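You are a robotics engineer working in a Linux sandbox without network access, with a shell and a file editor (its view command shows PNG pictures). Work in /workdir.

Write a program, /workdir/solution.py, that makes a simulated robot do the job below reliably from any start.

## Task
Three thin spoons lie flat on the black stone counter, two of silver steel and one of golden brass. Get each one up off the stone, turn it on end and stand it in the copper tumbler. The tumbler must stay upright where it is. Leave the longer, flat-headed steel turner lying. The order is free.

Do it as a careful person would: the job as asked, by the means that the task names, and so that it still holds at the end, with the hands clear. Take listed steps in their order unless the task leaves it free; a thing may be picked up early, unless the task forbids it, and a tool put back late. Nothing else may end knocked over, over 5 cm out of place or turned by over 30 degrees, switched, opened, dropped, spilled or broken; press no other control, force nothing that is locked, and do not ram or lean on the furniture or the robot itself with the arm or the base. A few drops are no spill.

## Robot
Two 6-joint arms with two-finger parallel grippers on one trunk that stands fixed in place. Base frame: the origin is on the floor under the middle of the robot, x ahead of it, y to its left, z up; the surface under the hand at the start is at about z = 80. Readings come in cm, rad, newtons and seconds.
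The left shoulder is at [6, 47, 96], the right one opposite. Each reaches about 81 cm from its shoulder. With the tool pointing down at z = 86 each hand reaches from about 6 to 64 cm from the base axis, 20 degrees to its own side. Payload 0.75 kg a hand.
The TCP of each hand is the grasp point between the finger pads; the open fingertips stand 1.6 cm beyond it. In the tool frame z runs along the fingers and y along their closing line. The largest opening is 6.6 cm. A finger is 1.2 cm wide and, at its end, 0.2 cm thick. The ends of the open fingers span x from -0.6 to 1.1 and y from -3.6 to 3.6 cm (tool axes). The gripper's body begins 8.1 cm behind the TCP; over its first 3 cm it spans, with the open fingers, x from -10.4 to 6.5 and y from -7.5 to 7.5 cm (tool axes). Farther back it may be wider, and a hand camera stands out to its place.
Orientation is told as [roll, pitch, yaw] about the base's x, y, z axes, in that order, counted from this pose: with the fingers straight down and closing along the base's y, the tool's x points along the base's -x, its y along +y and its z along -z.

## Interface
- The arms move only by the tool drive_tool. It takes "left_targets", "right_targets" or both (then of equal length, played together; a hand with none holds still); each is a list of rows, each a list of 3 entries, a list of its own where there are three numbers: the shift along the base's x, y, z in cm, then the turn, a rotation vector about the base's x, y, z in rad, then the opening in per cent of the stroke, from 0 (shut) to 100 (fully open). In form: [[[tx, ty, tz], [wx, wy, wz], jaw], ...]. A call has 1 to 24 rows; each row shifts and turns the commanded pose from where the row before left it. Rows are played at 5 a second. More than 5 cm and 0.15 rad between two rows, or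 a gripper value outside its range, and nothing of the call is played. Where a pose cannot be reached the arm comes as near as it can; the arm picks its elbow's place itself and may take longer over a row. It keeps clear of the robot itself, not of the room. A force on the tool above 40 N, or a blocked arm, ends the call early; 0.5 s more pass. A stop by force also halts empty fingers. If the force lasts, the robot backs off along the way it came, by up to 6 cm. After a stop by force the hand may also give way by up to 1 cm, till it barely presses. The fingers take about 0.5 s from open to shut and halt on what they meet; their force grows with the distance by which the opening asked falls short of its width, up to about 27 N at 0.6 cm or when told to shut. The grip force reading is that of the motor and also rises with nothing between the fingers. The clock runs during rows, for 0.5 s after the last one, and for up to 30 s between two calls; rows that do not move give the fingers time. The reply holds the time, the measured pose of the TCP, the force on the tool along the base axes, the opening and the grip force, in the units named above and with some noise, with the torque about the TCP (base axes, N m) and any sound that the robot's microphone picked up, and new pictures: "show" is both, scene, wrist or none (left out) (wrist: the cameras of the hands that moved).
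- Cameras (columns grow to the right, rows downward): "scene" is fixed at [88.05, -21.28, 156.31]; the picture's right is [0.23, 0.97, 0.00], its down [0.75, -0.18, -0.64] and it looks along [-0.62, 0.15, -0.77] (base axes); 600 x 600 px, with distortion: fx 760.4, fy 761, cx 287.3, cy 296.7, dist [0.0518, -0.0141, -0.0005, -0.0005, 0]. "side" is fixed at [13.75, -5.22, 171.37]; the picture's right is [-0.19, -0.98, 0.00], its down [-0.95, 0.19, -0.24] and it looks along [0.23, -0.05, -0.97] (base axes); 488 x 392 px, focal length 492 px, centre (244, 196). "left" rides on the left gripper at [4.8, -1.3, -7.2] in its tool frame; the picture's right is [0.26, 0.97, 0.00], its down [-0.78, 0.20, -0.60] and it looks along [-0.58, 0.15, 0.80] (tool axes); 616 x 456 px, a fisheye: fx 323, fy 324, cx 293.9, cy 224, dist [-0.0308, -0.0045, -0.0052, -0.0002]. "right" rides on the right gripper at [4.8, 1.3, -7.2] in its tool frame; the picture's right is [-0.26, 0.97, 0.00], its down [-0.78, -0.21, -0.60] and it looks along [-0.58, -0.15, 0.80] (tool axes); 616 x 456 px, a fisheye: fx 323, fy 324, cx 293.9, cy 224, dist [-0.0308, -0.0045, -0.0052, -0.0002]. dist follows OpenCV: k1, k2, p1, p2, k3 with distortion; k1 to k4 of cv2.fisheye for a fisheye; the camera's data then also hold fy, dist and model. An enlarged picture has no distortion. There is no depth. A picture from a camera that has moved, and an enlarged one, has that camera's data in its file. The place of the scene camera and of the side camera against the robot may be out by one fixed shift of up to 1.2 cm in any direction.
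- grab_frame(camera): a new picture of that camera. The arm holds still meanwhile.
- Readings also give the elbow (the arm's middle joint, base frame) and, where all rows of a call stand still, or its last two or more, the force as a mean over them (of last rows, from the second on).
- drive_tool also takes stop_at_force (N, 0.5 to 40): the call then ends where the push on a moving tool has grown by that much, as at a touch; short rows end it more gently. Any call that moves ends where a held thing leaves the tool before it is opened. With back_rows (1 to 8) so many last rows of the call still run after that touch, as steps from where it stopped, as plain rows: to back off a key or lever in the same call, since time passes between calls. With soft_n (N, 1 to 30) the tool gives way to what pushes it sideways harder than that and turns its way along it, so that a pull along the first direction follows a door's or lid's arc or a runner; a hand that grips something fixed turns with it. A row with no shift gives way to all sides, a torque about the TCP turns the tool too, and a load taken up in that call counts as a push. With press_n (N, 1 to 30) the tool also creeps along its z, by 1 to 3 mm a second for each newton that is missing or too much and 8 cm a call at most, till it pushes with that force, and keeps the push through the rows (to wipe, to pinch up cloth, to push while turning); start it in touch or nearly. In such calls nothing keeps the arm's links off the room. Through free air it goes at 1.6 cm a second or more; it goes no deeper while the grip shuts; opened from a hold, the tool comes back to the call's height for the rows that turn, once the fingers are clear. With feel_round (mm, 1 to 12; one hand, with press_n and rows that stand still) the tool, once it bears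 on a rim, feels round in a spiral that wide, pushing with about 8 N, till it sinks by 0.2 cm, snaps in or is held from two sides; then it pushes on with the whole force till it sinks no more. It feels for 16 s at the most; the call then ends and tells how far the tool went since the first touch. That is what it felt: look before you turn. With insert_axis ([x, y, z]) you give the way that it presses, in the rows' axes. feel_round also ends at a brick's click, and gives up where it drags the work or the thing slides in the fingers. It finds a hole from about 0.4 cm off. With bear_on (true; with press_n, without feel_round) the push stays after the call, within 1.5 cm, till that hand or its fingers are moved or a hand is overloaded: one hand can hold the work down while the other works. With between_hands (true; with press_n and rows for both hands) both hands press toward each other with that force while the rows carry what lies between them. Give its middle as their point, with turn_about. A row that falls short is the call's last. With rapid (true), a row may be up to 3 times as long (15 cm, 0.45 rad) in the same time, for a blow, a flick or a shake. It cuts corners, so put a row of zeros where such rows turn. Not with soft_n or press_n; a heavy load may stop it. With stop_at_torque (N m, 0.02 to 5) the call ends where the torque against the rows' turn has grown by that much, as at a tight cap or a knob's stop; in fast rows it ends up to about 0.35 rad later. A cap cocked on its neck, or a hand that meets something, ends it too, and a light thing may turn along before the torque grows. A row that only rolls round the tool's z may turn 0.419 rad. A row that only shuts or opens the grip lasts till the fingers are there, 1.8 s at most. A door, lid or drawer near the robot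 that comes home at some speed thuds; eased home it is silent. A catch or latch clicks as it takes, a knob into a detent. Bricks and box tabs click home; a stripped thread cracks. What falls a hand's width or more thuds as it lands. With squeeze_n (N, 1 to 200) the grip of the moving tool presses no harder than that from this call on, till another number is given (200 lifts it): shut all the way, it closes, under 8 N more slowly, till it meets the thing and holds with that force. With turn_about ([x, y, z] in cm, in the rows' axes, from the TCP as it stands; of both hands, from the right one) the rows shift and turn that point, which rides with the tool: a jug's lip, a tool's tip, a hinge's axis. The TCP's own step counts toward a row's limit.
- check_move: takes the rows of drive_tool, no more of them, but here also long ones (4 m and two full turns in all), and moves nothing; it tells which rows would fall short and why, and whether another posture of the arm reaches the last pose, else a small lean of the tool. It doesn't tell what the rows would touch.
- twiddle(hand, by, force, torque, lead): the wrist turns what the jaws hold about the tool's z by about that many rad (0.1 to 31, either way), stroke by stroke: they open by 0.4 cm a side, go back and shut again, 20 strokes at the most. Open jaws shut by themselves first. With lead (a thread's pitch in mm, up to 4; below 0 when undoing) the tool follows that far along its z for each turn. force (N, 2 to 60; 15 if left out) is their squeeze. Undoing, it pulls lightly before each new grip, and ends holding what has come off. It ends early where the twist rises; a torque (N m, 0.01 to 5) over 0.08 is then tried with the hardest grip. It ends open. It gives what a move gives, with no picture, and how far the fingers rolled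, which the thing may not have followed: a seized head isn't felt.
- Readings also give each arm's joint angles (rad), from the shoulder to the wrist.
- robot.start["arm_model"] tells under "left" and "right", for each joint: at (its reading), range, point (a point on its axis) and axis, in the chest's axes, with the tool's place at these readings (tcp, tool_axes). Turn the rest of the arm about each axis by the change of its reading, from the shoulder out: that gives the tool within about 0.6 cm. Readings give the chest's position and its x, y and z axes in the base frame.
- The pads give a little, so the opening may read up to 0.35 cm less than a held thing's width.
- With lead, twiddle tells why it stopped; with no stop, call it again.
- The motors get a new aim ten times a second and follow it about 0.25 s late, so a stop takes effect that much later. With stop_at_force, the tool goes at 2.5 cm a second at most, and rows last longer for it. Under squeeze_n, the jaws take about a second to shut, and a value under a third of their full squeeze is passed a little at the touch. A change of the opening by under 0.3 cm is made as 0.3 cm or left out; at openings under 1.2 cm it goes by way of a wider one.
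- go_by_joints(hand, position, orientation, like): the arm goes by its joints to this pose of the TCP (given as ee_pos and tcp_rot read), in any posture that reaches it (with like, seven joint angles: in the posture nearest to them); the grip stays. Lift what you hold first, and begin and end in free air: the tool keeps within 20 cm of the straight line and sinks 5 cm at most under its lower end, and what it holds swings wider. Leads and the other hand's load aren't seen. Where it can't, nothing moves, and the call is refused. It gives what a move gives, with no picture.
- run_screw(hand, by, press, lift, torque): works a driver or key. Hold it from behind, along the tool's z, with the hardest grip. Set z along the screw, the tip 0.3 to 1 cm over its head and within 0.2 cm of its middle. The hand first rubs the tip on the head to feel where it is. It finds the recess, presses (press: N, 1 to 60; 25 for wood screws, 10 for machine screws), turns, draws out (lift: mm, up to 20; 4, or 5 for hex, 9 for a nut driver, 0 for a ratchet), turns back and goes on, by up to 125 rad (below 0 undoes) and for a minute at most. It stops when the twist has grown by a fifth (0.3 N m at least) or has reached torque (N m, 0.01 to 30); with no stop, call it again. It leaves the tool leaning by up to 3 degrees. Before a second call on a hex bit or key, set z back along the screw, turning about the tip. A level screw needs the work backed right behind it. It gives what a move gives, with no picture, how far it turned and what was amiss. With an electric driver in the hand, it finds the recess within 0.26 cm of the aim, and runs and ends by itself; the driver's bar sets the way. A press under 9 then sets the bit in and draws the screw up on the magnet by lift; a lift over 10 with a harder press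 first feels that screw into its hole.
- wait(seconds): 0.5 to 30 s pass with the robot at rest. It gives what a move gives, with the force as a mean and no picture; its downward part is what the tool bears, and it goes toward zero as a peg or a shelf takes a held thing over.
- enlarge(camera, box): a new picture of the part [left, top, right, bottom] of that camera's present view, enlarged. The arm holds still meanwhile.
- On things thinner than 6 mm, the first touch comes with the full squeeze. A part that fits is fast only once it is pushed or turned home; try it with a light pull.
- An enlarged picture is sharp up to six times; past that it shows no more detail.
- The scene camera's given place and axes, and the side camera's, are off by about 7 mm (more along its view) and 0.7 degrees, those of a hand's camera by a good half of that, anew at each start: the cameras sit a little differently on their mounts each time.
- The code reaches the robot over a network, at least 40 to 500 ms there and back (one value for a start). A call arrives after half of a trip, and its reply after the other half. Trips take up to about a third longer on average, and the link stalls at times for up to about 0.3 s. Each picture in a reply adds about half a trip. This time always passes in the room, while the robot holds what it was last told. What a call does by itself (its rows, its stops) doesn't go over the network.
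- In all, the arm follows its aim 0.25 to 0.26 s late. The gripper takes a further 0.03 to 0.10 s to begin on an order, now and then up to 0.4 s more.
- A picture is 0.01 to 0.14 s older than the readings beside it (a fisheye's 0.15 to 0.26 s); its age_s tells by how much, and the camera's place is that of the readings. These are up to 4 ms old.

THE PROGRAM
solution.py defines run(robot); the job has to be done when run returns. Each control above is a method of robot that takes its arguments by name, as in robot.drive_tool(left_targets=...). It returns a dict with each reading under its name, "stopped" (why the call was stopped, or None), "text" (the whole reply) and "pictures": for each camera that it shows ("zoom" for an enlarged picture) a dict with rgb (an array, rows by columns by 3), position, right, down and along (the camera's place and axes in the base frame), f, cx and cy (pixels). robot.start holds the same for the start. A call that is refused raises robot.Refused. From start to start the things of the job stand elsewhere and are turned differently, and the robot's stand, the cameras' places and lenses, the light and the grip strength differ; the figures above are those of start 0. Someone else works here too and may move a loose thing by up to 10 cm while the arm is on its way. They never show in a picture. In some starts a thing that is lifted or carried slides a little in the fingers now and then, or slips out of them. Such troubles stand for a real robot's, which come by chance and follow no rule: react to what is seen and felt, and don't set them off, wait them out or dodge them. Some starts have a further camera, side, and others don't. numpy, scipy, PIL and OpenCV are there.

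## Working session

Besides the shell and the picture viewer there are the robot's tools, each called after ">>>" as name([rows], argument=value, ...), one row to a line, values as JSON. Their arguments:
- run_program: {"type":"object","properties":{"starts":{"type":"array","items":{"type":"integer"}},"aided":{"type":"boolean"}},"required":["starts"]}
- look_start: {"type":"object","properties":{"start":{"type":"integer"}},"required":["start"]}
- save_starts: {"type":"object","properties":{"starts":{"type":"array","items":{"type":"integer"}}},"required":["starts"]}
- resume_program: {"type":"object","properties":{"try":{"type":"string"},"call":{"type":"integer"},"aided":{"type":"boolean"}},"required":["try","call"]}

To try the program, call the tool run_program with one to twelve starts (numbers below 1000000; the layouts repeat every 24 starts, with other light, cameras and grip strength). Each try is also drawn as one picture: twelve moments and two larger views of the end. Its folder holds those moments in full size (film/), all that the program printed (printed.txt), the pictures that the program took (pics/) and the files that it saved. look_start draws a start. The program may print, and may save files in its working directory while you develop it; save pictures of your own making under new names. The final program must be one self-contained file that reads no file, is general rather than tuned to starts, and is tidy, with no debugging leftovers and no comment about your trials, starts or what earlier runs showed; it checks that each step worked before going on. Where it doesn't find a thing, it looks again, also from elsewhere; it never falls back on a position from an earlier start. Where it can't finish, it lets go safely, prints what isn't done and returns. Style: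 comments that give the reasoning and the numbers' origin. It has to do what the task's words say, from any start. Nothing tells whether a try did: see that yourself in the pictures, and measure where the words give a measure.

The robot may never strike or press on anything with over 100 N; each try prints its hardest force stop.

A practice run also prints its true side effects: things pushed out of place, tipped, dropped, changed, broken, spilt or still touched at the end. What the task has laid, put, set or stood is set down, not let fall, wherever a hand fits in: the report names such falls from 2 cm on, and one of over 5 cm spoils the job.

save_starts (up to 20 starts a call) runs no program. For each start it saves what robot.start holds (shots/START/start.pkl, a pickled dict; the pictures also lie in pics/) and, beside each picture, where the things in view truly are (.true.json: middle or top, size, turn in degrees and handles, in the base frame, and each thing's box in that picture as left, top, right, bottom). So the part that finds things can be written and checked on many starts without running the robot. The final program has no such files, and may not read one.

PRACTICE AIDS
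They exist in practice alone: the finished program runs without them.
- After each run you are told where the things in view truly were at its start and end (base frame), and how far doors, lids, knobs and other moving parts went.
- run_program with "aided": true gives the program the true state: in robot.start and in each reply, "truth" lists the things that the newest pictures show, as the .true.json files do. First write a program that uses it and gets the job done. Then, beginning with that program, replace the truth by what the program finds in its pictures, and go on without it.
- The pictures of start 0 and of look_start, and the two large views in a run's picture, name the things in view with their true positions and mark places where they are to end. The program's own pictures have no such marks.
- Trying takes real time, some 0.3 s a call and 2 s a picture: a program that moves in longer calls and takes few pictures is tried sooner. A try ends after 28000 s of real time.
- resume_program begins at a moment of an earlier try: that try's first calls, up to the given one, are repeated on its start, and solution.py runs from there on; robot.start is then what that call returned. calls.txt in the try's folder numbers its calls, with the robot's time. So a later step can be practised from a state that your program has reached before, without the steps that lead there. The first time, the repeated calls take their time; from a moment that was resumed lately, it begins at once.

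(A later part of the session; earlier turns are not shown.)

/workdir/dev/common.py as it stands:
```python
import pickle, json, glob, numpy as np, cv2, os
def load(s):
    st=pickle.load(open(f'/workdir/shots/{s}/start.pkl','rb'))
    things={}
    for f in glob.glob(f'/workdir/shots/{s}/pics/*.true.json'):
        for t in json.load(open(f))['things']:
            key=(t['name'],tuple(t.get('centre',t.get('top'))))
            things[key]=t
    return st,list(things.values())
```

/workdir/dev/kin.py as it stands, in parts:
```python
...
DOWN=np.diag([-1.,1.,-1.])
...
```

View /workdir/dev/m.png

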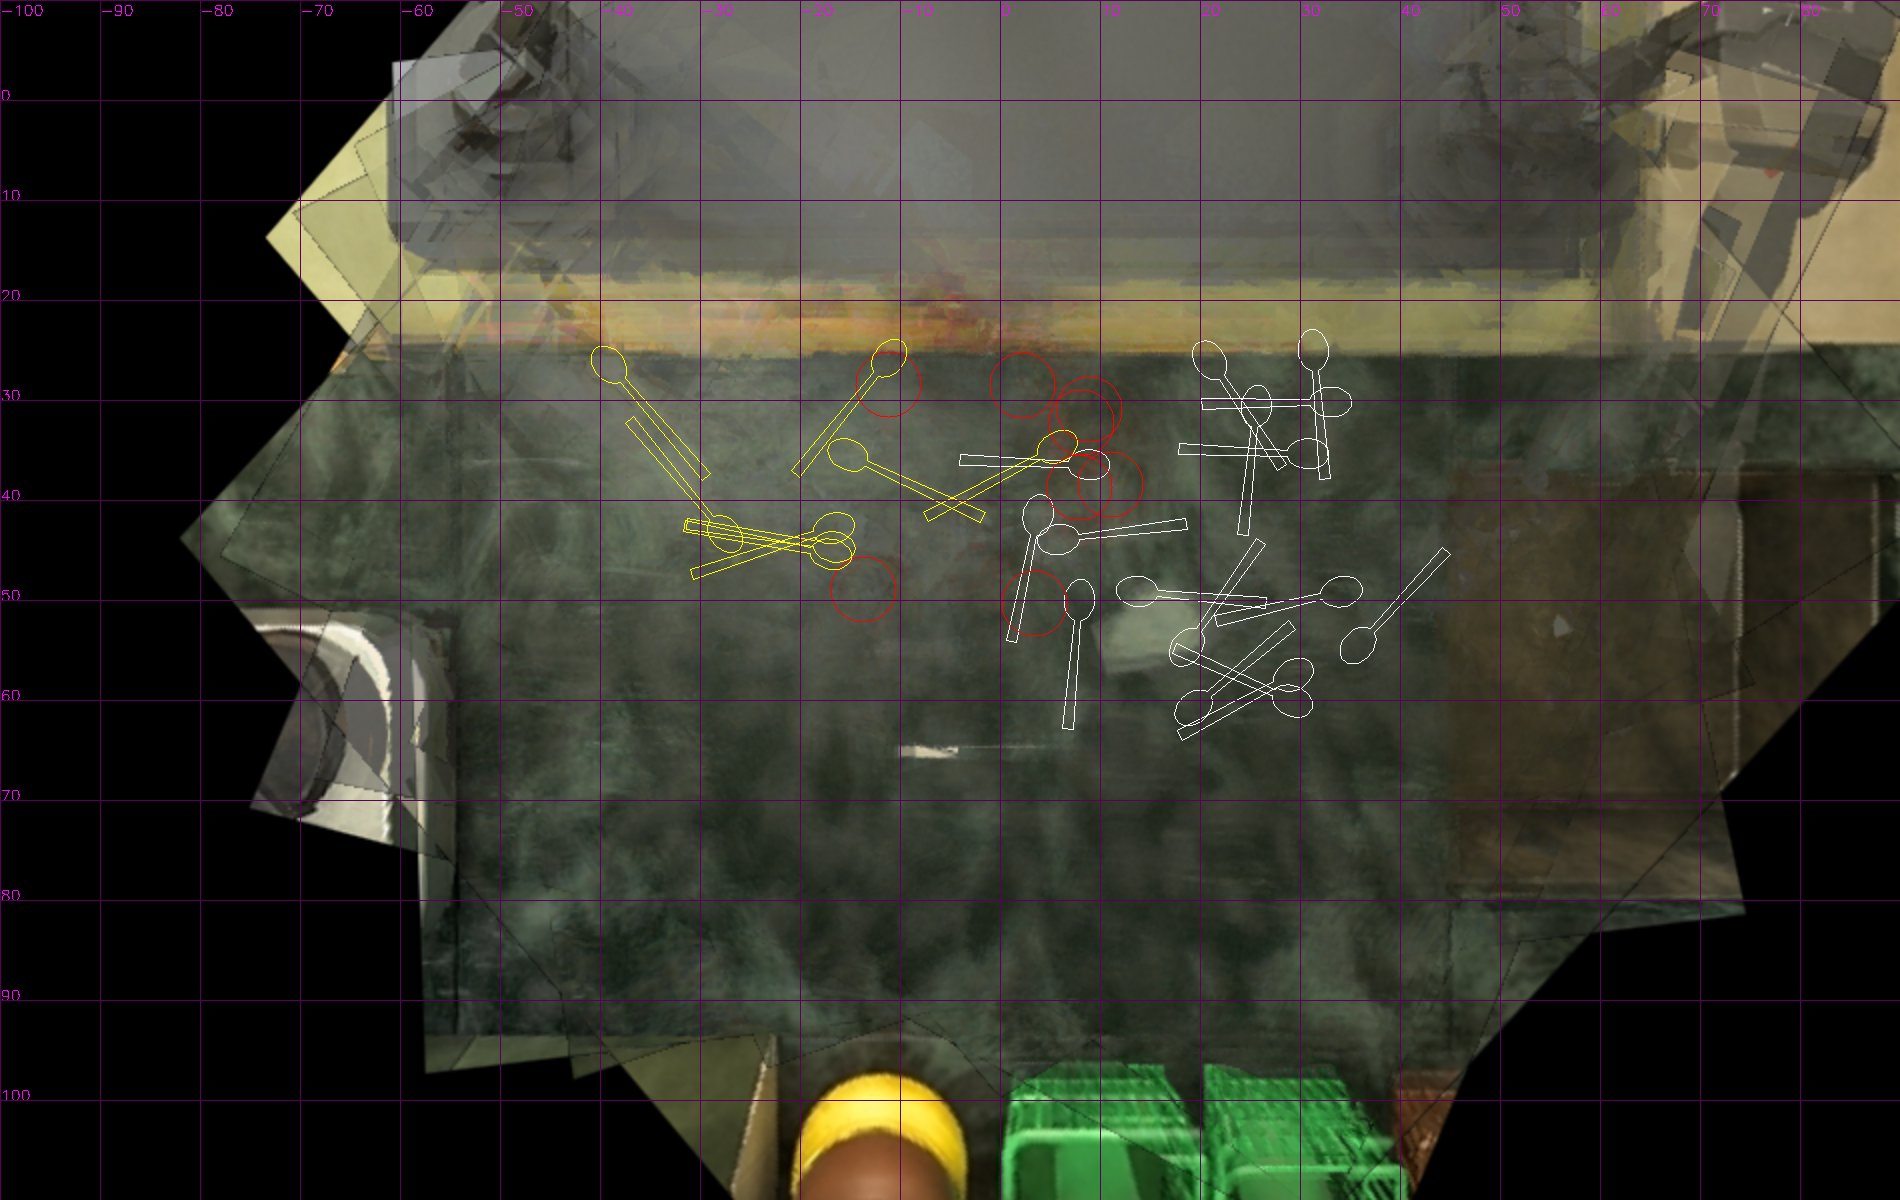

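```bash
cd /workdir; cat > dev/a1.py <<'E'
import numpy as np, cv2, pickle
from scipy.spatial.transform import Rotation as Rot
UP=np.array([0.,0.,1.]); DOWN=np.diag([-1.,1.,-1.]); STONE=80.0
RIM_Z=89.8; FLOOR_Z=80.4
NIP=np.array([0.55,0,1.5])
def turn(v): return Rot.from_rotvec(v).as_matrix()
def turn_of(R): return Rot.from_matrix(R).as_rotvec()
def Rz(t): c,s=np.cos(t),np.sin(t); return np.array([[c,-s,0],[s,c,0],[0,0,1.]])
def Ry(t): c,s=np.cos(t),np.sin(t); return np.array([[c,0,s],[0,1.,0],[-s,0,c]])
def wrap(a): return (a+np.pi)%(2*np.pi)-np.pi
def level(yaw): return np.array([np.cos(yaw),np.sin(yaw),0.])
def attitude(heading,lean): return Rz(heading)@Ry(-lean)@DOWN
def hull():
    pts=[]
    for t in np.linspace(0.15,1,6):
        for x in (-0.6-3.5*t,1.1+2.5*t):
            for y in (-1,0,1): pts.append((x,y*(2.2+3.5*t),1.6-9.7*t))
    for z in (-8.1,-11.1):
        for x in (-4.5,-1.5,1.5,4.5):
            for y in (-7.5,-4,0,4,7.5): pts.append((x,y,z))
        for x in (-10.4,-7.5,6.5):
            for y in (-3.2,0,3.2): pts.append((x,y,z))
    for x in (3.3,6.5):
        for y in (-3,0,3): pts.append((x,y,-6.5))
    for z in (-14,-18,-22):
        for a in np.arange(0,6.2,0.785): pts.append((4.5*np.cos(a),4.5*np.sin(a),z))
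    return np.array(pts)
HULL=hull()
class Spoon:
    def __init__(s,end,yaw,length): s.end=np.array([end[0],end[1],STONE+0.15]); s.yaw=yaw; s.length=length
    def at(s,d): return s.end+d*level(s.yaw)
    def __repr__(s): return f'Spoon({s.at(s.length/2)[:2]},{np.degrees(s.yaw):.0f},{s.length})'
class Arm:
    def __init__(s,robot,name):
        s.robot=robot; s.name=name; s.jaw=100; s.read=robot.start; s.load=np.zeros((0,3))
        m=robot.start['arm_model'][name]
        s.idx=[i for i,a in enumerate(m['axis']) if np.linalg.norm(a)>.5]
        s.range=np.array(m['range'])[s.idx]
        P=np.array(m['point'])[s.idx]
        s.S=np.array(robot.start['chest position'])+P[1]; s.sign=np.sign(m['axis'][0][2])
        s.l1=np.linalg.norm(P[2]-P[1]); s.l2=np.linalg.norm(P[4]-P[2]); s.l3=np.linalg.norm(m['tcp']-P[4])
        u=P[2]-P[1]; at=np.array(m['at'])[s.idx]
        s.a1=np.arctan2(u@level(s.sign*at[0]),u[2])-at[1]
    def fk(s,q):
        A=Rz(s.sign*q[0]); B=A@Ry(q[1]+q[2])
        R=B@Rz(s.sign*q[3])@Ry(q[4])@Rz(s.sign*q[5])
        return s.S+s.l1*(A@Ry(q[1]+s.a1))[:,2]+s.l2*B[:,2]+s.l3*R[:,2],R
    def ik(s,p,R,reach=59.8):
        W=p-s.l3*R[:,2]-s.S; d=np.linalg.norm(W)
        if not 12<d<reach: return None
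        yaw=np.arctan2(W[1],W[0]); e=np.arccos((d*d-s.l1**2-s.l2**2)/(2*s.l1*s.l2))
        q2=np.arctan2(np.hypot(W[0],W[1]),W[2])-np.arctan2(s.l2*np.sin(e),s.l1+s.l2*np.cos(e))-s.a1; q3=e+s.a1
        M=(Rz(yaw)@Ry(q2+q3)).T@R
        q=np.array([s.sign*yaw,q2,q3,s.sign*np.arctan2(M[1,2],M[0,2]),np.arccos(np.clip(M[2,2],-1,1)),s.sign*np.arctan2(M[2,1],-M[2,0])])
        if np.all(q>s.range[:,0]+0.08) and np.all(q<s.range[:,1]-0.08) and q[4]>0.3: return q
    @property
    def p(s): return np.array(s.read[s.name+'_ee_pos'])
    @property
    def R(s): return Rot.from_euler('xyz',s.read[s.name+'_tcp_rot']).as_matrix()@DOWN
    @property
    def q(s): return np.array(s.read[s.name+'_joint angles'])[s.idx]
    @property
    def width(s): return s.read[s.name+'_gripper_width']
    def play(s,rows,show='none',**k):
        for i in range(0,len(rows),24):
            s.read=s.robot.drive_tool(**{s.name+'_targets':rows[i:i+24]},show=show if i+24>=len(rows) else 'none',**k)
            if s.read['stopped']: print('   STOP',s.read['stopped'][:150]); return False
        return True
    def follow(s,poses,step=3.5,swing=0.13,still=0,**k):
        rows=[]; p0,R0=s.p,s.R
        for p,R in poses:
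            d=p-p0; w=turn_of(R@R0.T); n=max(1,int(np.ceil(max(np.linalg.norm(d)/step,np.linalg.norm(w)/swing))))
            rows+=[[(d/n).tolist(),(w/n).tolist(),s.jaw]]*n; p0,R0=p,R
        return s.play(rows+[[[0,0,0],[0,0,0],s.jaw]]*still,**k)
    def go(s,p,R=None,**k): return s.follow([(p,s.R if R is None else R)],**k)
    def grip(s,cm,n=3,**k):
        s.jaw=float(np.clip(cm/6.6*100,0,100)); return s.play([[[0,0,0],[0,0,0],s.jaw]]*n,**k)
    def route(s,q0,q1,room):
        best=None
        t=np.linspace(0,1,41)
        for lift in (0,0.08,0.16,0.25,0.35,0.5):
            ease=np.clip((t-0.1)/0.8,0,1) if lift else t
            Q=q0+np.outer(ease,q1-q0); Q[:,1]-=lift*np.minimum(1,4*np.minimum(t,1-t))
            P=[s.fk(q) for q in Q]
            c=np.array([room.clearance(p,R,s.load) for p,R in P])
            worst=(c-np.minimum(2.0,np.minimum(c[0]+8*t,c[-1]+8*(1-t)))).min()
            if best is None or worst>best[0]: best=(worst,P)
            if worst>-0.3: break
        return best
    def travel(s,p,R,room,**k):
        q=s.ik(p,R,60.4)
        worst,P=s.route(s.q,q,room)
        if worst<-0.3: print('   route tight',worst)
        keep=[]; last=P[0]
        for a,b in zip(P[1:],P[2:]):
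            if np.linalg.norm(b[0]-last[0])>3.5 or np.linalg.norm(turn_of(b[1]@last[1].T))>0.13: keep.append(a); last=a
        ok=s.follow(keep+[P[-1]],**k)
        if np.abs(s.q-q).max()>0.2: print('   posture differs',s.q,q)
        return ok
    def say(s,tag):
        o=s.read
        print(f"{s.name[0]} {tag:9s} t={o['time']:.1f} p={s.p} F={o[s.name+'_force']} w={s.width} q={s.q}")
class Room:
    def __init__(s): s.cup=None; s.inside=0
    def clearance(s,p,R,load=np.zeros((0,3)),cup=True):
        P=p+np.vstack([HULL,load])@R.T
        c=[(P[:,2]-STONE).min(), np.maximum(P[:,0]-20,P[:,2]-84).min(), np.max([48-P[:,0],P[:,1]+48,P[:,2]-93],0).min()]
        if cup and s.cup is not None:
            r=np.hypot(*(P[:,:2]-s.cup[:2]).T)
            c.append(np.maximum(r-3.6,P[:,2]-RIM_Z).min()-1)
            if s.inside: c.append(np.max([r-6.5,P[:,2]-97.5,RIM_Z-P[:,2]],0).min()-1)
        return min(c)
GRIP_AT=2.5
def nip_pose(point,R): return point-R@NIP,R
def upright(approach,lean,tilt=0): return attitude(approach+np.pi,lean-np.pi/2-tilt)
def spoon_axis(lean): return np.array([-np.cos(lean),0,np.sin(lean)])
def grasp_ok(arm,point,heading,lean,room,reach):
    R=attitude(heading,lean); qs=[]
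    for off in (0*UP,3*UP,6*UP-3*level(heading)*(lean>0.3)):
        p,_=nip_pose(point+off,R); q=arm.ik(p,R,reach if not off.any() else 60)
        if q is None or room.clearance(p,R)<0.8: return None
        qs.append(q)
    if np.abs(np.diff(qs,axis=0)).max()>0.8: return None
    return qs[0]
def insert_ok(arm,cup,approach,lean,reach=58):
    qs=[]
    for z,tilt,back in ((93,0,0),(93,0.15,-2.5),(108,0,0),(108,0,6)):
        R=upright(approach,lean,tilt); p,_=nip_pose(np.array([cup[0],cup[1],z])-back*level(approach),R)
        q=arm.ik(p,R,reach if z<100 else 60)
        if q is None: return None
        qs.append(q)
    if np.abs(np.diff(qs,axis=0)).max()>1.2: return None
    return qs[0]
LEANS=np.radians([40,30,20])
def approaches(arm,cup,lean): return [a for a in np.radians(np.arange(-150,151,10)) if insert_ok(arm,cup,a,lean) is not None]
if __name__=='__main__':
    import sys; sys.path.insert(0,'/workdir/dev')
    from common import load
    class Rb: pass
    for sidx in range(24):
        st,th=load(sidx); rb=Rb(); rb.start=st
        arms=[Arm(rb,h) for h in ('left','right')]
        if sidx==0:
            for a in arms: print(a.fk(a.q)[0],a.p,a.a1,a.l1,a.l2,a.l3,a.S)
        cup=np.array([t for t in th if t['name']=='copper tumbler'][0]['centre'])
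        room=Room(); room.cup=cup; room.inside=1
        line=f'{sidx} cup {cup[:2]} '
        for a in arms:
            for lean in LEANS[::2]:
                ap=set(np.round(np.degrees(approaches(a,cup,lean))).astype(int))
                line+=f' {a.name[0]}{np.degrees(lean):.0f}:'+''.join('#' if k in ap else ('0' if k==0 else '.') for k in range(-150,151,10))
        print(line)
        line='      '
        for t in th:
            if 'spoon' in t['name']:
                yaw=np.radians(t['yaw']); sp=Spoon(np.array(t['centre'])-level(yaw)*t['size'][0]/2,yaw,t['size'][0])
                line+=t['name'][:5]+str([a.name[0]+f'{np.degrees(l):.0f}' for a in arms for l in LEANS if grasp_ok(a,sp.at(GRIP_AT),yaw,l,room,58.5) is not None])
        print(line)
E
python3 dev/a1.py
```

```text
[ 34.92171256   5.91325628 101.15781161] [ 34.88   5.89 101.12] 0.19579785685645912 30.582011052250966 30.006542619902078 19.972596225829033 [ 6.02 47.02 96.01]
[ 43.63839566 -33.54608795 101.56160009] [ 43.59 -33.63 101.52] 0.19582837938178035 30.581775618822398 30.00277487166812 19.9712743709559 [  6.02 -46.98  96.01]
0 cup [ 48.9 -13.7]  l40:...............0............... l20:............#..0............... r40:...........######....######.... r20:...........#######..#######....
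      steel[]brass[]steel[]
1 cup [33.5  2.2]  l40:.#######....######............. l20:.########..#######............. r40:..............######...######.. r20:..............######...######..
      steel['l30', 'l20']brass['r30', 'r20']steel[]
2 cup [50.3 -1.6]  l40:.......##...###0............... l20:.....####...####............... r40:...............####...###...... r20:..............####....####.....
      steel['l30', 'l20']brass[]steel['l30', 'l20']
3 cup [46.5  5.1]  l40:....#####....#####............. l20:....######..######............. r40:...............0.##...###...... r20:...............####...####.....
      steel['l30', 'l20']brass[]steel[]
4 cup [33.8  2.8]  l40:.#######....######............. l20:.########..#######............. r40:..............######...######.. r20:..............######...######..
      steel['l20']brass['r30', 'r20']steel['l30', 'l20']
5 cup [40.7 -1.4]  l40:....#####...####............... l20:...######..######.............. r40:..............#####...######... r20:.............#######..######...
      steel[]brass[]steel[]
6 cup [35.6  0.4]  l40:..######....#####.............. l20:..#######..#######............. r40:..............#####....######.. r20:.............#######..#######..
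      steel['l20']brass['r20']steel[]
7 cup [ 28.4 -11.2]  l40:...####...####.0............... l20:..#####...#####0............... r40:...........########.....####### r20:............########...########
      steel['l30', 'l20']brass['r30', 'r20']steel['l30', 'l20']
8 cup [38.7 12.9]  l40:.########....#######........... l20:..########..########........... r40:...............0...#...##...... r20:...............0.###...####....
      steel[]brass[]steel['l30', 'l20']
9 cup [ 32.3 -17.8]  l40:.......#..#....0............... l20:....###...###..0............... r40:..........########.....######## r20:...........########...########.
      steel[]brass['r20']steel['l30', 'l20']
10 cup [45.4  1.4]  l40:....#####...#####.............. l20:....#####...######............. r40:...............####...####..... r20:..............#####...#####....
      steel['l30', 'l20']brass[]steel['l30', 'l20']
11 cup [32.2  8.1]  l40:########....#######............ l20:.########..########............ r40:...............0####...#####... r20:...............#####...######..
      steel['l30', 'l20']brass['r30', 'r20']steel['l20']
12 cup [35.9  3.9]  l40:..######....######............. l20:.########..########............ r40:...............#####...#####... r20:..............######...######..
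      steel['l30', 'l20']brass['r30', 'r20']steel[]
13 cup [35.3 -2. ]  l40:..######...######.............. l20:..######...######.............. r40:.............######....######.. r20:.............#######..########.
      steel[]brass['r30', 'r20']steel['l30', 'l20']
14 cup [28.9  3.5]  l40:#######.....######............. l20:########..#########............ r40:...............#####....######. r20:..............#######..#######.
      steel['l20']brass[]steel[]
15 cup [52.   3.8]  l40:......####...###............... l20:.....#####...#####............. r40:...............0.##..##........ r20:...............####...###......
      steel['l30', 'l20']brass[]steel['l20']
16 cup [57.   2.3]  l40:........##...##0............... l20:......####...###............... r40:...............0............... r20:...............0##....##.......
      steel[]brass['r30', 'r20']steel[]
17 cup [38.7 -5.7]  l40:....####...####0............... l20:...#####...#####............... r40:............#######....######.. r20:............########..#######..
      steel[]brass['r30', 'r20']steel[]
18 cup [ 44.7 -14.2]  l40:...............0............... l20:......##...##..0............... r40:...........######.....######... r20:...........#######...#######...
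      steel['l30', 'l20', 'r30', 'r20']brass['r30', 'r20']steel['l30', 'l20']
19 cup [38.4 16. ]  l40:.########.....#######.......... l20:..########..#########.......... r40:...............0......#........ r20:...............0..##....##.....
      steel['l30', 'l20']brass['r30', 'r20']steel[]
20 cup [29.1 -4.3]  l40:..#####....#####............... l20:.#######..#######.............. r40:............#######.....####### r20:............#########..########
      steel['l30', 'l20']brass['r30', 'r20']steel[]
21 cup [29.  -7.5]  l40:..#####...#####0............... l20:..#####...######............... r40:............#######.....####### r20:............########...########
      steel['l20']brass['r30', 'r20']steel[]
22 cup [39.5  2.3]  l40:...#####....######............. l20:..#######..#######............. r40:...............#####...####.... r20:..............######..######...
      steel['l30', 'l20']brass[]steel[]
23 cup [34.1 10.4]  l40:.#######.....#######........... l20:.########..#########........... r40:...............0.###...####.... r20:...............0####....####...
      steel[]brass['r30', 'r20']steel['l30', 'l20']
```

```bash
cd /workdir; python3 - <<'E'
s=open('dev/a1.py').read()
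s=s[:s.index('GRIP_AT=2.5')]
s=s.replace("c=[(P[:,2]-STONE).min(),","c=[(P[18:,2]-STONE).min(),")
s+='''
GRIP_AT=2.5
def nip_pose(point,R): return point-R@NIP,R
def upright(approach,lean,tilt=0): return attitude(approach+np.pi,lean-np.pi/2+tilt)
def spoon_axis(lean): return np.array([-np.cos(lean),0,np.sin(lean)])
def grasp_ok(arm,point,heading,lean,room,reach):
    R=attitude(heading,lean); qs=[]
    for off in (0*UP,3*UP,6*UP):
        p,_=nip_pose(point+off,R); q=arm.ik(p,R,reach if not off.any() else 60)
        if q is None or room.clearance(p,R)<1.0: return None
        qs.append(q)
    if np.abs(np.diff(qs,axis=0)).max()>0.6: return None
    return qs[0]
def insert_ok(arm,cup,approach,lean,reach=58.5):
    qs=[]
    for z,tilt,back in ((93,0.15,-2.5),(93,0,0),(100,0,0),(107,0,0),(107,0,8)):
        R=upright(approach,lean,tilt); p,_=nip_pose(np.array([cup[0],cup[1],z])-back*level(approach),R)
        q=arm.ik(p,R,reach)
        if q is None: return None
        qs.append(q)
    if np.abs(np.diff(qs,axis=0)).max()>0.7: return None
    return qs[0]
LEANS=np.radians([30,20,10])
def approaches(arm,cup,lean): return [a for a in np.radians(np.arange(-150,151,10)) if insert_ok(arm,cup,a,lean) is not None]
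def seg_dist(a,b,c,d):
    P=np.linspace(a,b,9)[:,None,:2]; Q=np.linspace(c,d,12)[None,:,:2]
    return np.linalg.norm(P-Q,axis=2).min()
class Job:
    def __init__(s,robot):
        s.r=robot; s.arms=[Arm(robot,h) for h in ('left','right')]; s.room=Room(); s.approach=None
    def truth(s,pics=True):
        T={}
        for c in ('scene','side'):
            o=s.r.grab_frame(camera=c)
            for t in o['truth']: T[(t['name'],tuple(t.get('centre',t.get('top'))))]=t
        return list(T.values())
    def survey(s):
        T=s.truth(); s.flat=[]; spoons=[]
        for t in T:
            if t['name']=='copper tumbler': s.room.cup=np.array(t['centre']); print('  cup',t['centre'],t['tilt'])
            if 'spoon' in t['name'] or 'turner' in t['name']:
                yaw=np.radians(t['yaw']); sp=Spoon(np.array(t['centre'])-level(yaw)*t['size'][0]/2,yaw,t['size'][0])
                if t['centre'][2]<81:
                    s.flat.append(sp)
                    if 'spoon' in t['name']: spoons.append(sp)
                else: print('  standing',t['name'],np.array(t['centre'])-s.room.cup if s.room.cup is not None else t['centre'],t['yaw'],t['tilt'],t['foot_top_z'])
        s.ins={(a.name,l):approaches(a,s.room.cup,l) for a in s.arms for l in LEANS}
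        return spoons
    def park(s,arm):
        p=arm.S+[20,0,12]; arm.travel(p,attitude(0,0),s.room)
    def direct(s,sp,reach=58.8):
        best=None
        for arm in s.arms:
            for i,lean in enumerate(LEANS):
                A=s.ins[arm.name,lean]
                if not A: continue
                q=grasp_ok(arm,sp.at(GRIP_AT),sp.yaw,lean,s.room,reach)
                if q is None: continue
                a0=0 if s.approach is None else s.approach
                a=min(A,key=lambda a:abs(wrap(a-a0)))
                cost=0.3*i+abs(wrap(a-a0))+max(0,0.7-q[4])*2
                if best is None or cost<best[0]: best=(cost,arm,lean,a)
        return best
    def shift_plan(s,sp):
        G=[]
        for arm in s.arms:
            for d in (2.5,5,7.5,sp.length-5.5):
                for flip in (0,np.pi):
                    for lean in np.radians([0,15,30,-15,40]):
                        q=grasp_ok(arm,sp.at(d),sp.yaw+flip,lean,s.room,58.8)
                        if q is not None: G.append((abs(lean-0.15)+abs(d-7.5)*0.05+max(0,0.7-q[4])*2+max(0,0.8-q[2]),arm,d,flip,lean))
        G.sort(key=lambda g:g[0])
        T=[]
        mid=sp.at(sp.length/2)
        for x in np.arange(36,58,4):
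            for y in np.arange(-32,33,4):
                for yaw in np.radians(np.arange(-180,180,20)):
                    T.append((np.hypot(x-mid[0],y-mid[1])/10+abs(wrap(yaw-sp.yaw))*0.5,x,y,yaw))
        T.sort()
        for c,x,y,yaw in T:
            t=Spoon(np.array([x,y,0])-level(yaw)*sp.length/2,yaw,sp.length)
            a,b=t.at(0),t.at(t.length)
            if min(a[0],b[0])<34 or max(abs(a[1]),abs(b[1]))>37: continue
            if seg_dist(a,b,s.room.cup,s.room.cup)<9: continue
            if any(seg_dist(a,b,o.at(0),o.at(o.length))<6 for o in s.flat if o is not sp): continue
            d=s.direct(t,56)
            if d is None or d[0]>0.9: continue
            for _,arm,dd,flip,lean in G:
                if grasp_ok(arm,t.at(dd),yaw+flip,lean,s.room,58.8) is not None: return arm,dd,flip,lean,t
    def touch(s,arm,z):
        for k in range(3):
            p=arm.p; p[2]=z-1.5
            ok=arm.go(p,step=0.3,stop_at_force=6); arm.say('touch'); print('      above nominal',round(arm.p[2]-z,2))
            if arm.p[2]<z+0.7: break
    def pick(s,arm,sp,d,heading,lean):
        R=attitude(heading,lean); arm.jaw=55
        p,_=nip_pose(sp.at(d),R)
        arm.travel(p+6*UP,R,s.room,still=1,show='wrist'); arm.say('look'); print('      err',arm.p-p-6*UP,turn_of(arm.R@R.T))
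        arm.go(p+3*UP,R,still=1,step=1.5); print('      err',arm.p-p-3*UP,turn_of(arm.R@R.T))
        arm.go(p+2*UP,R,still=1,step=1,show='wrist'); print('      err',arm.p-p-2*UP,turn_of(arm.R@R.T))
        s.touch(arm,p[2]); print('      err',arm.p-p,turn_of(arm.R@R.T))
        arm.play([[[0,0,0],[0,0,0],arm.jaw]]*4,press_n=3,insert_axis=[0,0,-1],show='wrist'); arm.say('press'); print('      err',arm.p-p,turn_of(arm.R@R.T))
        arm.grip(0,4,show='wrist'); arm.say('shut')
        arm.go(arm.p+3*UP,step=0.6,still=1,show='wrist'); arm.say('lift')
        a=R.T@level(sp.yaw)
        arm.load=NIP+np.outer(np.linspace(-d,sp.length-d,6),a)
        s.held(arm)
        return arm.width>0.3
    def held(s,arm):
        for t in arm.read.get('truth',[]):
            if 'spoon' in t['name'] and t['centre'][2]>80.5 and np.linalg.norm(t['centre']-arm.p)<9.5 and (t['centre'][2]>90 or t['tilt']<45):
                print('      held',t['centre'],t['yaw'],t['tilt'],t['foot_top_z'],'tool',arm.R.T@(t['centre']-arm.p),'model',arm.load.mean(0)); return t
    def shift(s,sp,plan):
        arm,d,flip,lean,t=plan; print('SHIFT',sp,arm.name,d,flip,np.degrees(lean),t)
        if s.pick(arm,sp,d,sp.yaw+flip,lean):
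            R=attitude(t.yaw+flip,lean); p,_=nip_pose(t.at(d),R)
            arm.travel(p+3*UP,R,s.room); arm.say('moved')
            s.touch(arm,p[2])
        arm.grip(3); arm.load=np.zeros((0,3))
        arm.go(arm.p+6*UP,step=1.5,show='wrist')
        s.park(arm)
    def stand(s,sp,plan):
        _,arm,lean,a=plan; print('STAND',sp,arm.name,np.degrees(lean),np.degrees(a))
        if s.approach is None: s.approach=a
        if not s.pick(arm,sp,GRIP_AT,sp.yaw,lean):
            arm.grip(3); arm.load=np.zeros((0,3)); s.park(arm); return
        tip=arm.load[-1].copy(); cup=s.room.cup*[1,1,0]; e=level(a)
        def pose(foot,z,tilt=0):
            R=upright(a,lean,tilt); return cup+foot*e+z*UP-R@tip,R
        arm.go(arm.p+3*UP)
        arm.travel(*pose(-11,RIM_Z+2.5),s.room,still=1,show='both'); arm.say('back'); s.held(arm)
        arm.go(*pose(-0.5,RIM_Z+2.5),step=2,still=1,show='both'); arm.say('over'); t=s.held(arm); s.r.grab_frame(camera='side')
        if t:
            off=arm.R.T@(t['centre']-arm.p)-arm.load.mean(0); tip+=off
        foot=[0.9,-0.3,-1.3][s.room.inside]; tilt=0.15
        for f,z,tl in ((min(foot,0),RIM_Z+0.5,0),(min(foot,0),RIM_Z-3,0),(foot,FLOOR_Z+3,tilt/2),(foot,FLOOR_Z+0.6,tilt)):
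            p,R=pose(f,z,tl)
            arm.go(p,R,step=0.5,swing=0.03,still=1,stop_at_force=10,show='wrist'); arm.say('in'); print('      err',arm.p-p,turn_of(arm.R@R.T))
            for t in arm.read['truth']:
                if 'spoon' in t['name'] and t['centre'][2]>81: print('        ',t['name'],np.array(t['centre'])-cup,t['yaw'],t['tilt'],t['foot_top_z'])
        arm.grip(2.5,4,show='wrist'); arm.load=np.zeros((0,3)); s.room.inside+=1
        arm.go(arm.p-5*e+4*UP,step=1.5); arm.jaw=100
        R=upright(a,lean); 
        arm.go(*pose(-3,RIM_Z+2.5),still=1,show='wrist')
        s.park(arm)
    def run(s):
        s.survey()
        for a in s.arms: s.park(a)
        for k in range(8):
            spoons=s.survey(); print('lying',spoons)
            if not spoons: break
            plans=[(s.direct(sp),sp) for sp in spoons]
            good=[(p,sp) for p,sp in plans if p]
            bad=[sp for p,sp in plans if not p]
            sh=[(s.shift_plan(sp),sp) for sp in bad[:1]]
            if sh and sh[0][0]: s.shift(sh[0][1],sh[0][0])
            elif good:
                p,sp=min(good,key=lambda g:g[0][0]-g[1].length); s.stand(sp,p)
            else: print('no plan'); break
        for c in ('scene','side'):
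            pic=s.r.grab_frame(camera=c)['pictures'][c]
            v=s.room.cup+[0,0,3]-pic['position']; u=pic['f']*v@pic['right']/(v@pic['along'])+pic['cx']; w=pic['f']*v@pic['down']/(v@pic['along'])+pic['cy']; h=pic['f']*12/(v@pic['along'])
            try: s.r.enlarge(camera=c,box=[int(max(0,u-h)),int(max(0,w-h)),int(u+h),int(w+h)])
            except s.r.Refused as e: print(e)
class Rec:
    def __init__(s,robot): s.r=robot; s.start=robot.start; s.Refused=robot.Refused; s.log=[('start',{},robot.start)]
    def __getattr__(s,n):
        f=getattr(s.r,n)
        def g(**k):
            o=f(**k); s.log.append((n,k,o)); return o
        return g
    def save(s): pickle.dump(s.log,open('log.pkl','wb'))
def run(robot):
    np.set_printoptions(precision=2,suppress=True,linewidth=200)
    r=Rec(robot)
    try: Job(r).run()
    finally: r.save()
'''
open('dev/a1.py','w').write(s)
E
cp dev/a1.py solution.py; cat > dev/plantest.py <<'E'
import sys,time; sys.path.insert(0,'/workdir/dev')
from common import load; from a1 import *
np.set_printoptions(precision=1,suppress=True,linewidth=200)
class Rb: pass
for i in range(24):
    st,th=load(i); rb=Rb(); rb.start=st
    j=Job(rb); j.truth=lambda:th
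    sps=j.survey(); t0=time.time()
    for sp in sps:
        d=j.direct(sp)
        if d: print(i,sp,'direct',d[1].name,np.degrees(d[2:]))
        else:
            p=j.shift_plan(sp); print(i,sp,'shift',p and (p[0].name,p[1],round(p[2]),round(np.degrees(p[3])),p[4],j.direct(p[4])[1].name),round(time.time()-t0,1))
E
python3 dev/plantest.py | grep -v cup; df -h /workdir
```

```text
0 Spoon([36.3  3.5],88,15.0) direct right [30.  0.]
0 Spoon([ 38.5 -31.6],40,17.0) direct right [10.  0.]
0 Spoon([55.4  7.5],175,15.0) shift ('left', 9.5, 3, 15, Spoon([44.  8.],80,15.0), 'right') 0.1
1 Spoon([41.  25.1],174,15.0) direct left [30.  0.]
1 Spoon([ 36.3 -34.9],-139,17.0) direct right [30.  0.]
1 Spoon([51.8  2.7],168,15.0) shift ('left', 9.5, 3, 15, Spoon([48.  0.],100,15.0), 'right') 0.0
2 Spoon([35.2 20.4],88,15.0) direct left [ 30. -10.]
2 Spoon([37.7 -4.9],118,17.0) direct right [30.  0.]
2 Spoon([57.3 18.5],-50,15.0) direct left [20.  0.]
3 Spoon([39.4 25.1],-95,15.0) direct left [30.  0.]
3 Spoon([ 47.5 -12.5],175,17.0) shift ('right', 7.5, 3, 15, Spoon([ 48. -12.],120,17.0), 'right') 0.0
3 Spoon([56.7 22.3],-169,15.0) shift ('left', 7.5, 3, 15, Spoon([52. 24.],-140,15.0), 'left') 0.0
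4 Spoon([38.6 28.3],-45,15.0) direct left [10.  0.]
4 Spoon([ 49.  -14.4],106,17.0) direct right [30.  0.]
4 Spoon([51.6 17.4],-95,15.0) direct left [30.  0.]
5 Spoon([37.1 25.5],-26,15.0) direct left [10.  0.]
5 Spoon([ 32.1 -21.4],-76,17.0) direct left [30.  0.]
5 Spoon([54.8 18.9],75,15.0) shift ('left', 7.5, 3, 15, Spoon([52. 20.],60,15.0), 'left') 0.0
6 Spoon([32.8 32.2],169,15.0) direct left [20.  0.]
6 Spoon([ 46.3 -25.2],15,17.0) direct right [10.  0.]
6 Spoon([58.8 27.8],-130,15.0) shift ('left', 7.5, 3, 15, Spoon([56. 28.],-120,15.0), 'left') 0.0
7 Spoon([30.5 24. ],-146,15.0) direct left [ 30. -20.]
7 Spoon([ 43.7 -22.9],81,17.0) direct right [30.  0.]
7 Spoon([43.3 11.2],-83,15.0) direct left [ 20. -10.]
8 Spoon([30.3 32.7],91,15.0) direct left [20.  0.]
8 Spoon([38.2 -4.4],-115,17.0) shift ('left', 7.5, 0, 15, Spoon([36. -8.],-80,17.0), 'left') 0.0
8 Spoon([50.4 33.9],103,15.0) direct left [30.  0.]
9 Spoon([35.1 14.8],137,15.0) shift ('left', 7.5, 3, 0, Spoon([36. 16.],100,15.0), 'right') 0.0
9 Spoon([ 53.3 -30.6],49,17.0) direct right [20.  0.]
9 Spoon([50.8 18.2],-105,15.0) direct left [ 30. -40.]
10 Spoon([40.8 32.9],-149,15.0) direct left [30.  0.]
10 Spoon([58.2 -8.5],-134,17.0) shift ('right', 11.5, 3, 15, Spoon([ 52. -16.],120,17.0), 'right') 0.1
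10 Spoon([57.2 29.6],23,15.0) direct left [30.  0.]
11 Spoon([30.4 31.8],-175,15.0) direct left [30.  0.]
11 Spoon([ 44.2 -23.2],79,17.0) direct right [30. 10.]
11 Spoon([50.3 21.8],-35,15.0) direct left [10.  0.]
12 Spoon([54.6 14.1],-95,15.0) direct left [30.  0.]
12 Spoon([ 49.8 -27.7],108,17.0) direct right [30.  0.]
12 Spoon([65.  19.6],118,15.0) shift ('left', 7.5, 3, 30, Spoon([48. 20.],80,15.0), 'left') 0.0
13 Spoon([36.6 20.9],130,15.0) shift ('left', 7.5, 0, 0, Spoon([36. 20.],100,15.0), 'left') 0.0
13 Spoon([ 54. -20.],114,17.0) direct right [30.  0.]
13 Spoon([56.  23.7],11,15.0) direct left [30.  0.]
14 Spoon([40.9 16.2],-29,15.0) direct left [10.  0.]
14 Spoon([ 30.9 -32.3],-147,17.0) shift ('right', 7.5, 3, 0, Spoon([ 36. -28.],-100,17.0), 'right') 0.0
14 Spoon([60.  11.5],128,15.0) shift ('left', 9.5, 3, 15, Spoon([48. 24.],120,15.0), 'left') 0.0
15 Spoon([40.3 17.5],-106,15.0) direct left [30.  0.]
15 Spoon([ 46.9 -18. ],-150,17.0) shift ('right', 7.5, 3, 15, Spoon([ 44. -20.],-160,17.0), 'right') 0.0
15 Spoon([49.3 30.4],-5,15.0) direct left [10.  0.]
16 Spoon([53.  28.6],158,15.0) shift ('left', 7.5, 3, 15, Spoon([52. 28.],-140,15.0), 'left') 0.0
16 Spoon([ 47.3 -24.6],-34,17.0) direct right [20. 10.]
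16 Spoon([57.2 17.5],-176,15.0) shift ('left', 7.5, 3, 15, Spoon([48. 16.],-140,15.0), 'left') 0.0
17 Spoon([31.3 30.8],163,15.0) direct left [10.  0.]
17 Spoon([ 42.8 -21.8],3,17.0) direct right [30.  0.]
17 Spoon([49.1  9.2],20,15.0) shift ('left', 7.5, 0, 15, Spoon([48. 12.],20,15.0), 'left') 0.0
18 Spoon([34.8  7. ],51,15.0) direct right [20.  0.]
18 Spoon([ 39.2 -30.7],-41,17.0) direct right [30.  0.]
18 Spoon([55.5  9.3],-78,15.0) direct left [ 10. -30.]
19 Spoon([50.6 44.5],-43,15.0) direct left [30.  0.]
19 Spoon([ 30.8 -10.1],141,17.0) direct right [30. 40.]
19 Spoon([57.9 29.3],66,15.0) direct left [30.  0.]
20 Spoon([47.5 20.2],-9,15.0) direct left [10.  0.]
20 Spoon([ 38.3 -40.3],-68,17.0) direct right [30.  0.]
20 Spoon([52.   8.7],-172,15.0) shift ('left', 7.5, 3, 15, Spoon([44.  8.],-140,15.0), 'left') 0.0
21 Spoon([39.8 32.3],-43,15.0) direct left [10.  0.]
21 Spoon([ 44.9 -27.9],113,17.0) direct right [30.  0.]
21 Spoon([61.7 16. ],-143,15.0) shift None 0.4
22 Spoon([42.5 34.7],13,15.0) direct left [30.  0.]
22 Spoon([ 40.5 -31.2],39,17.0) direct right [10.  0.]
22 Spoon([62.5 26.2],69,15.0) shift None 0.4
23 Spoon([46.4 29.2],47,15.0) direct left [30.  0.]
23 Spoon([ 37.  -10.4],92,17.0) direct right [30. 20.]
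23 Spoon([64.6 19.8],2,15.0) direct left [30.  0.]
Filesystem      Size  Used Avail Use% Mounted on
/dev/vda        252G  1.6G   80G   2% /
```

>>> run_program(starts=[4,3], aided=true)

```text
start 4: the program ran to its end; ended at 142 s after 81 calls; force stops 0; side effects: none; picture: runs/004_start4/film.png
truly, at the start (base frame, cm): steel spoon middle [38.6, 28.3, 80.2], turned -45.0 degrees; tumbler top [33.7, 2.9, 80.4], turned -42.0 degrees; brass spoon middle [49.0, -14.4, 80.2], turned 106.0 degrees; steel spoon middle [51.6, 17.4, 80.2], turned -95.0 degrees; copper tumbler middle [33.8, 2.8, 84.9], turned -42.0 degrees; steel turner middle [65.0, -4.6, 80.1], turned -90.0 degrees
truly, at the end (base frame, cm): steel spoon middle [34.4, 4.3, 87.4], turned -157.0 degrees; tumbler top [33.7, 2.9, 80.4], turned -42.0 degrees; brass spoon middle [34.0, 1.0, 88.2], turned 89.0 degrees; steel spoon middle [34.9, 3.9, 87.4], turned -154.0 degrees; big burner knob middle [49.5, -75.0, 86.2], turned to 0.0 degrees (shut 0.0, open 180.0)
truly, parts that move: big burner knob turns from 0 (shut) to 180 (open) degrees: 0 at the start, 0 to 0 on the way, 0 at the end; sink side top drawer slides from 0 (shut) to 368 (open) mm: 0 at the start, 0 to 0 on the way, 0 at the end; stove side top drawer slides from 0 (shut) to 368 (open) mm: 0 at the start, 0 to 0 on the way, 0 at the end; sink side middle drawer slides from 0 (shut) to 368 (open) mm: 0 at the start, 0 to 0 on the way, 0 at the end
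ool [-4.49  0.43  2.15] model [-4.37  0.    2.37]
l back      t=119.2 p=[ 21.95   2.45 105.06] F=[2.0, 10.7, 0.5] w=0.81 q=[ 1.65  0.4   1.58 -1.34  1.55 -1.17]
      held [23.9, 3.8, 99.5] 170.0 84 [92.0, 107.1] tool [-5.02 -1.29  3.1 ] model [-4.37  0.    2.37]
l over      t=121.0 p=[ 31.63   2.88 104.73] F=[-1.5, -3.5, 5.2] w=0.81 q=[ 1.44  0.41  1.6  -1.47  1.38 -1.14]
      held [33.9, 4.2, 99.3] -171.0 87 [91.7, 106.8] tool [-4.94 -1.35  3.18] model [-4.37  0.    2.37]
   STOP stopped in row 3 (left hand): the force on the tool changed by as much as was asked; the commanded pose now lies on the row's line, as far along as th
l in        t=122.4 p=[ 31.56   2.68 103.97] F=[-1.2, 2.8, -1.7] w=0.81 q=[ 1.44  0.43  1.6  -1.47  1.38 -1.14]
      err [1.33 1.23 0.75] [0.01 0.   0.  ]
         steel spoon [ 0.   1.4 98.5] 172.0 87 [91.0, 106.0]
         brass spoon [ 0.1 -1.8 88.2] 94.0 90 [79.8, 96.6]
         steel spoon [ 1.   1.  87.3] -161.0 65 [80.2, 94.3]
l in        t=125.2 p=[ 30.54   1.76 100.45] F=[1.5, 5.3, 2.7] w=0.81 q=[ 1.46  0.5   1.61 -1.48  1.39 -1.04]
      err [0.31 0.31 0.73] [-0.01  0.   -0.  ]
         steel spoon [-1.   0.4 95.1] -168.0 87 [87.6, 102.6]
         brass spoon [ 0.1 -1.8 88.2] 94.0 90 [79.8, 96.6]
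         steel spoon [ 1.   1.  87.3] -161.0 65 [80.2, 94.3]
   STOP stopped in row 7 (left hand): the force on the tool changed by as much as was asked; the commanded pose now lies on the row's line, as far along as th
l in        t=127.1 p=[30.7   1.66 98.19] F=[0.9, 4.3, -3.2] w=0.81 q=[ 1.46  0.54  1.61 -1.45  1.36 -1.03]
      err [-0.5   0.21  1.73] [ 0.01 -0.04 -0.  ]
         steel spoon [-1.   0.4 92.8] 174.0 85 [85.3, 100.3]
         brass spoon [ 0.1 -1.8 88.2] 94.0 90 [79.8, 96.6]
         steel spoon [ 1.   1.  87.3] -161.0 65 [80.2, 94.3]
   STOP stopped in row 5 (left hand): the force on the tool changed by as much as was asked; the commanded pose now lies on the row's line, as far along as th
l in        t=128.8 p=[31.07  1.69 97.3 ] F=[0.2, 5.9, -2.0] w=0.81 q=[ 1.44  0.54  1.6  -1.41  1.32 -1.05]
      err [-1.11  0.24  3.18] [ 0.01 -0.06  0.  ]
         steel spoon [-0.9  0.4 91.9] 180.0 82 [84.4, 99.3]
         brass spoon [ 0.1 -1.8 88.2] 93.0 90 [79.8, 96.6]
         steel spoon [ 1.   1.  87.3] -160.0 66 [80.2, 94.3]
  standing steel spoon [0.6 1.5 2.5] -157.0 72 [80.0, 94.7]
  standing brass spoon [ 0.2 -1.8  3.3] 89.0 88 [79.8, 96.7]
  standing steel spoon [1.1 1.1 2.5] -154.0 72 [80.1, 94.8]
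lying []

start 3: the program ran to its end; ended at 258 s after 135 calls; force stops 0; side effects: none; picture: runs/004_start3/film.png
truly, at the start (base frame, cm): steel spoon middle [39.4, 25.1, 80.2], turned -95.0 degrees; tumbler top [46.4, 5.1, 80.4], turned 11.0 degrees; brass spoon middle [47.5, -12.5, 80.2], turned 175.0 degrees; steel spoon middle [56.7, 22.3, 80.2], turned -169.0 degrees; copper tumbler middle [46.5, 5.1, 84.9], turned 11.0 degrees; steel turner middle [65.0, 2.1, 80.1], turned -90.0 degrees
truly, at the end (base frame, cm): steel spoon middle [47.0, 4.4, 87.7], turned 139.0 degrees; tumbler top [46.4, 5.1, 80.4], turned 11.0 degrees; brass spoon middle [47.2, 3.2, 88.3], turned 95.0 degrees; steel spoon middle [46.8, 4.9, 87.6], turned 167.0 degrees
2.2 ]
l lift      t=224.4 p=[56.45 25.86 82.73] F=[-6.9, 2.8, -6.8] w=0.8 q=[ 0.35  0.93  0.86  0.14  1.46 -2.2 ]
      held [52.2, 23.3, 81.2] -146.0 3 [80.7, 81.7] tool [-4.58 -0.38  2.41] model [-4.37  0.    2.37]
l back      t=232.0 p=[ 34.85   2.61 107.48] F=[0.0, -2.1, 4.7] w=0.8 q=[ 1.38  0.49  1.4  -1.45  1.46 -1.27]
      held [36.1, 2.0, 103.8] 39.0 92 [96.2, 111.3] tool [-3.46  0.77  1.7 ] model [-4.37  0.    2.37]
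l over      t=234.2 p=[ 44.16   4.87 104.07] F=[-8.7, 18.0, -0.8] w=0.8 q=[ 1.18  0.56  1.36 -1.48  1.3  -1.26]
      held [45.4, 4.2, 100.3] 84.0 91 [92.7, 107.9] tool [-3.51  0.92  1.75] model [-4.37  0.    2.37]
l in        t=236.7 p=[ 44.09   5.36 101.86] F=[1.0, 1.8, 5.2] w=0.8 q=[ 1.18  0.58  1.42 -1.5   1.3  -1.16]
      err [ 0.13 -0.23  0.3 ] [-0.01  0.    0.  ]
         steel spoon [ 0.5 -0.8 87.7] 136.0 77 [80.2, 95.2]
         brass spoon [ 0.7 -1.9 88.3] 95.0 90 [79.8, 96.7]
         steel spoon [-1.2 -0.7 98.1] 71.0 91 [90.5, 105.6]
l in        t=239.3 p=[43.96  5.69 98.19] F=[-1.2, -2.7, 5.0] w=0.8 q=[ 1.18  0.63  1.47 -1.53  1.29 -1.07]
      err [-0.    0.1   0.13] [-0. -0. -0.]
         steel spoon [ 0.5 -0.8 87.7] 136.0 77 [80.2, 95.2]
         brass spoon [ 0.7 -1.9 88.3] 95.0 90 [79.8, 96.7]
         steel spoon [-1.3 -0.4 94.4] 75.0 91 [86.9, 102.0]
   STOP stopped in row 8 (left hand): the force on the tool changed by as much as was asked; the commanded pose now lies on the row's line, as far along as th
l in        t=241.7 p=[44.53  5.94 94.96] F=[-0.2, 3.5, -1.5] w=0.8 q=[ 1.16  0.67  1.47 -1.49  1.25 -1.06]
      err [-0.27  0.2   0.25] [ 0.02 -0.01  0.  ]
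         steel spoon [ 0.5 -0.8 87.7] 136.0 77 [80.2, 95.2]
         brass spoon [ 0.7 -1.9 88.3] 95.0 90 [79.8, 96.7]
         steel spoon [-0.9 -0.1 91. ] 138.0 87 [83.5, 98.6]
   STOP stopped in row 4 (left hand): the force on the tool changed by as much as was asked; the commanded pose now lies on the row's line, as far along as th
l in        t=243.3 p=[44.74  6.02 94.11] F=[-0.1, 5.7, -1.0] w=0.8 q=[ 1.15  0.67  1.46 -1.45  1.22 -1.07]
      err [-0.89  0.14  1.81] [ 0.02 -0.04  0.  ]
         steel spoon [ 0.5 -0.8 87.7] 136.0 77 [80.2, 95.2]
         brass spoon [ 0.7 -1.9 88.3] 95.0 90 [79.8, 96.7]
         steel spoon [-0.9  0.  90.2] 161.0 84 [82.6, 97.7]
  standing steel spoon [ 0.5 -0.7  2.8] 139.0 75 [80.3, 95.1]
  standing brass spoon [ 0.7 -1.9  3.4] 95.0 90 [79.8, 96.7]
  standing steel spoon [ 0.3 -0.2  2.7] 167.0 73 [80.4, 94.9]
lying []
```

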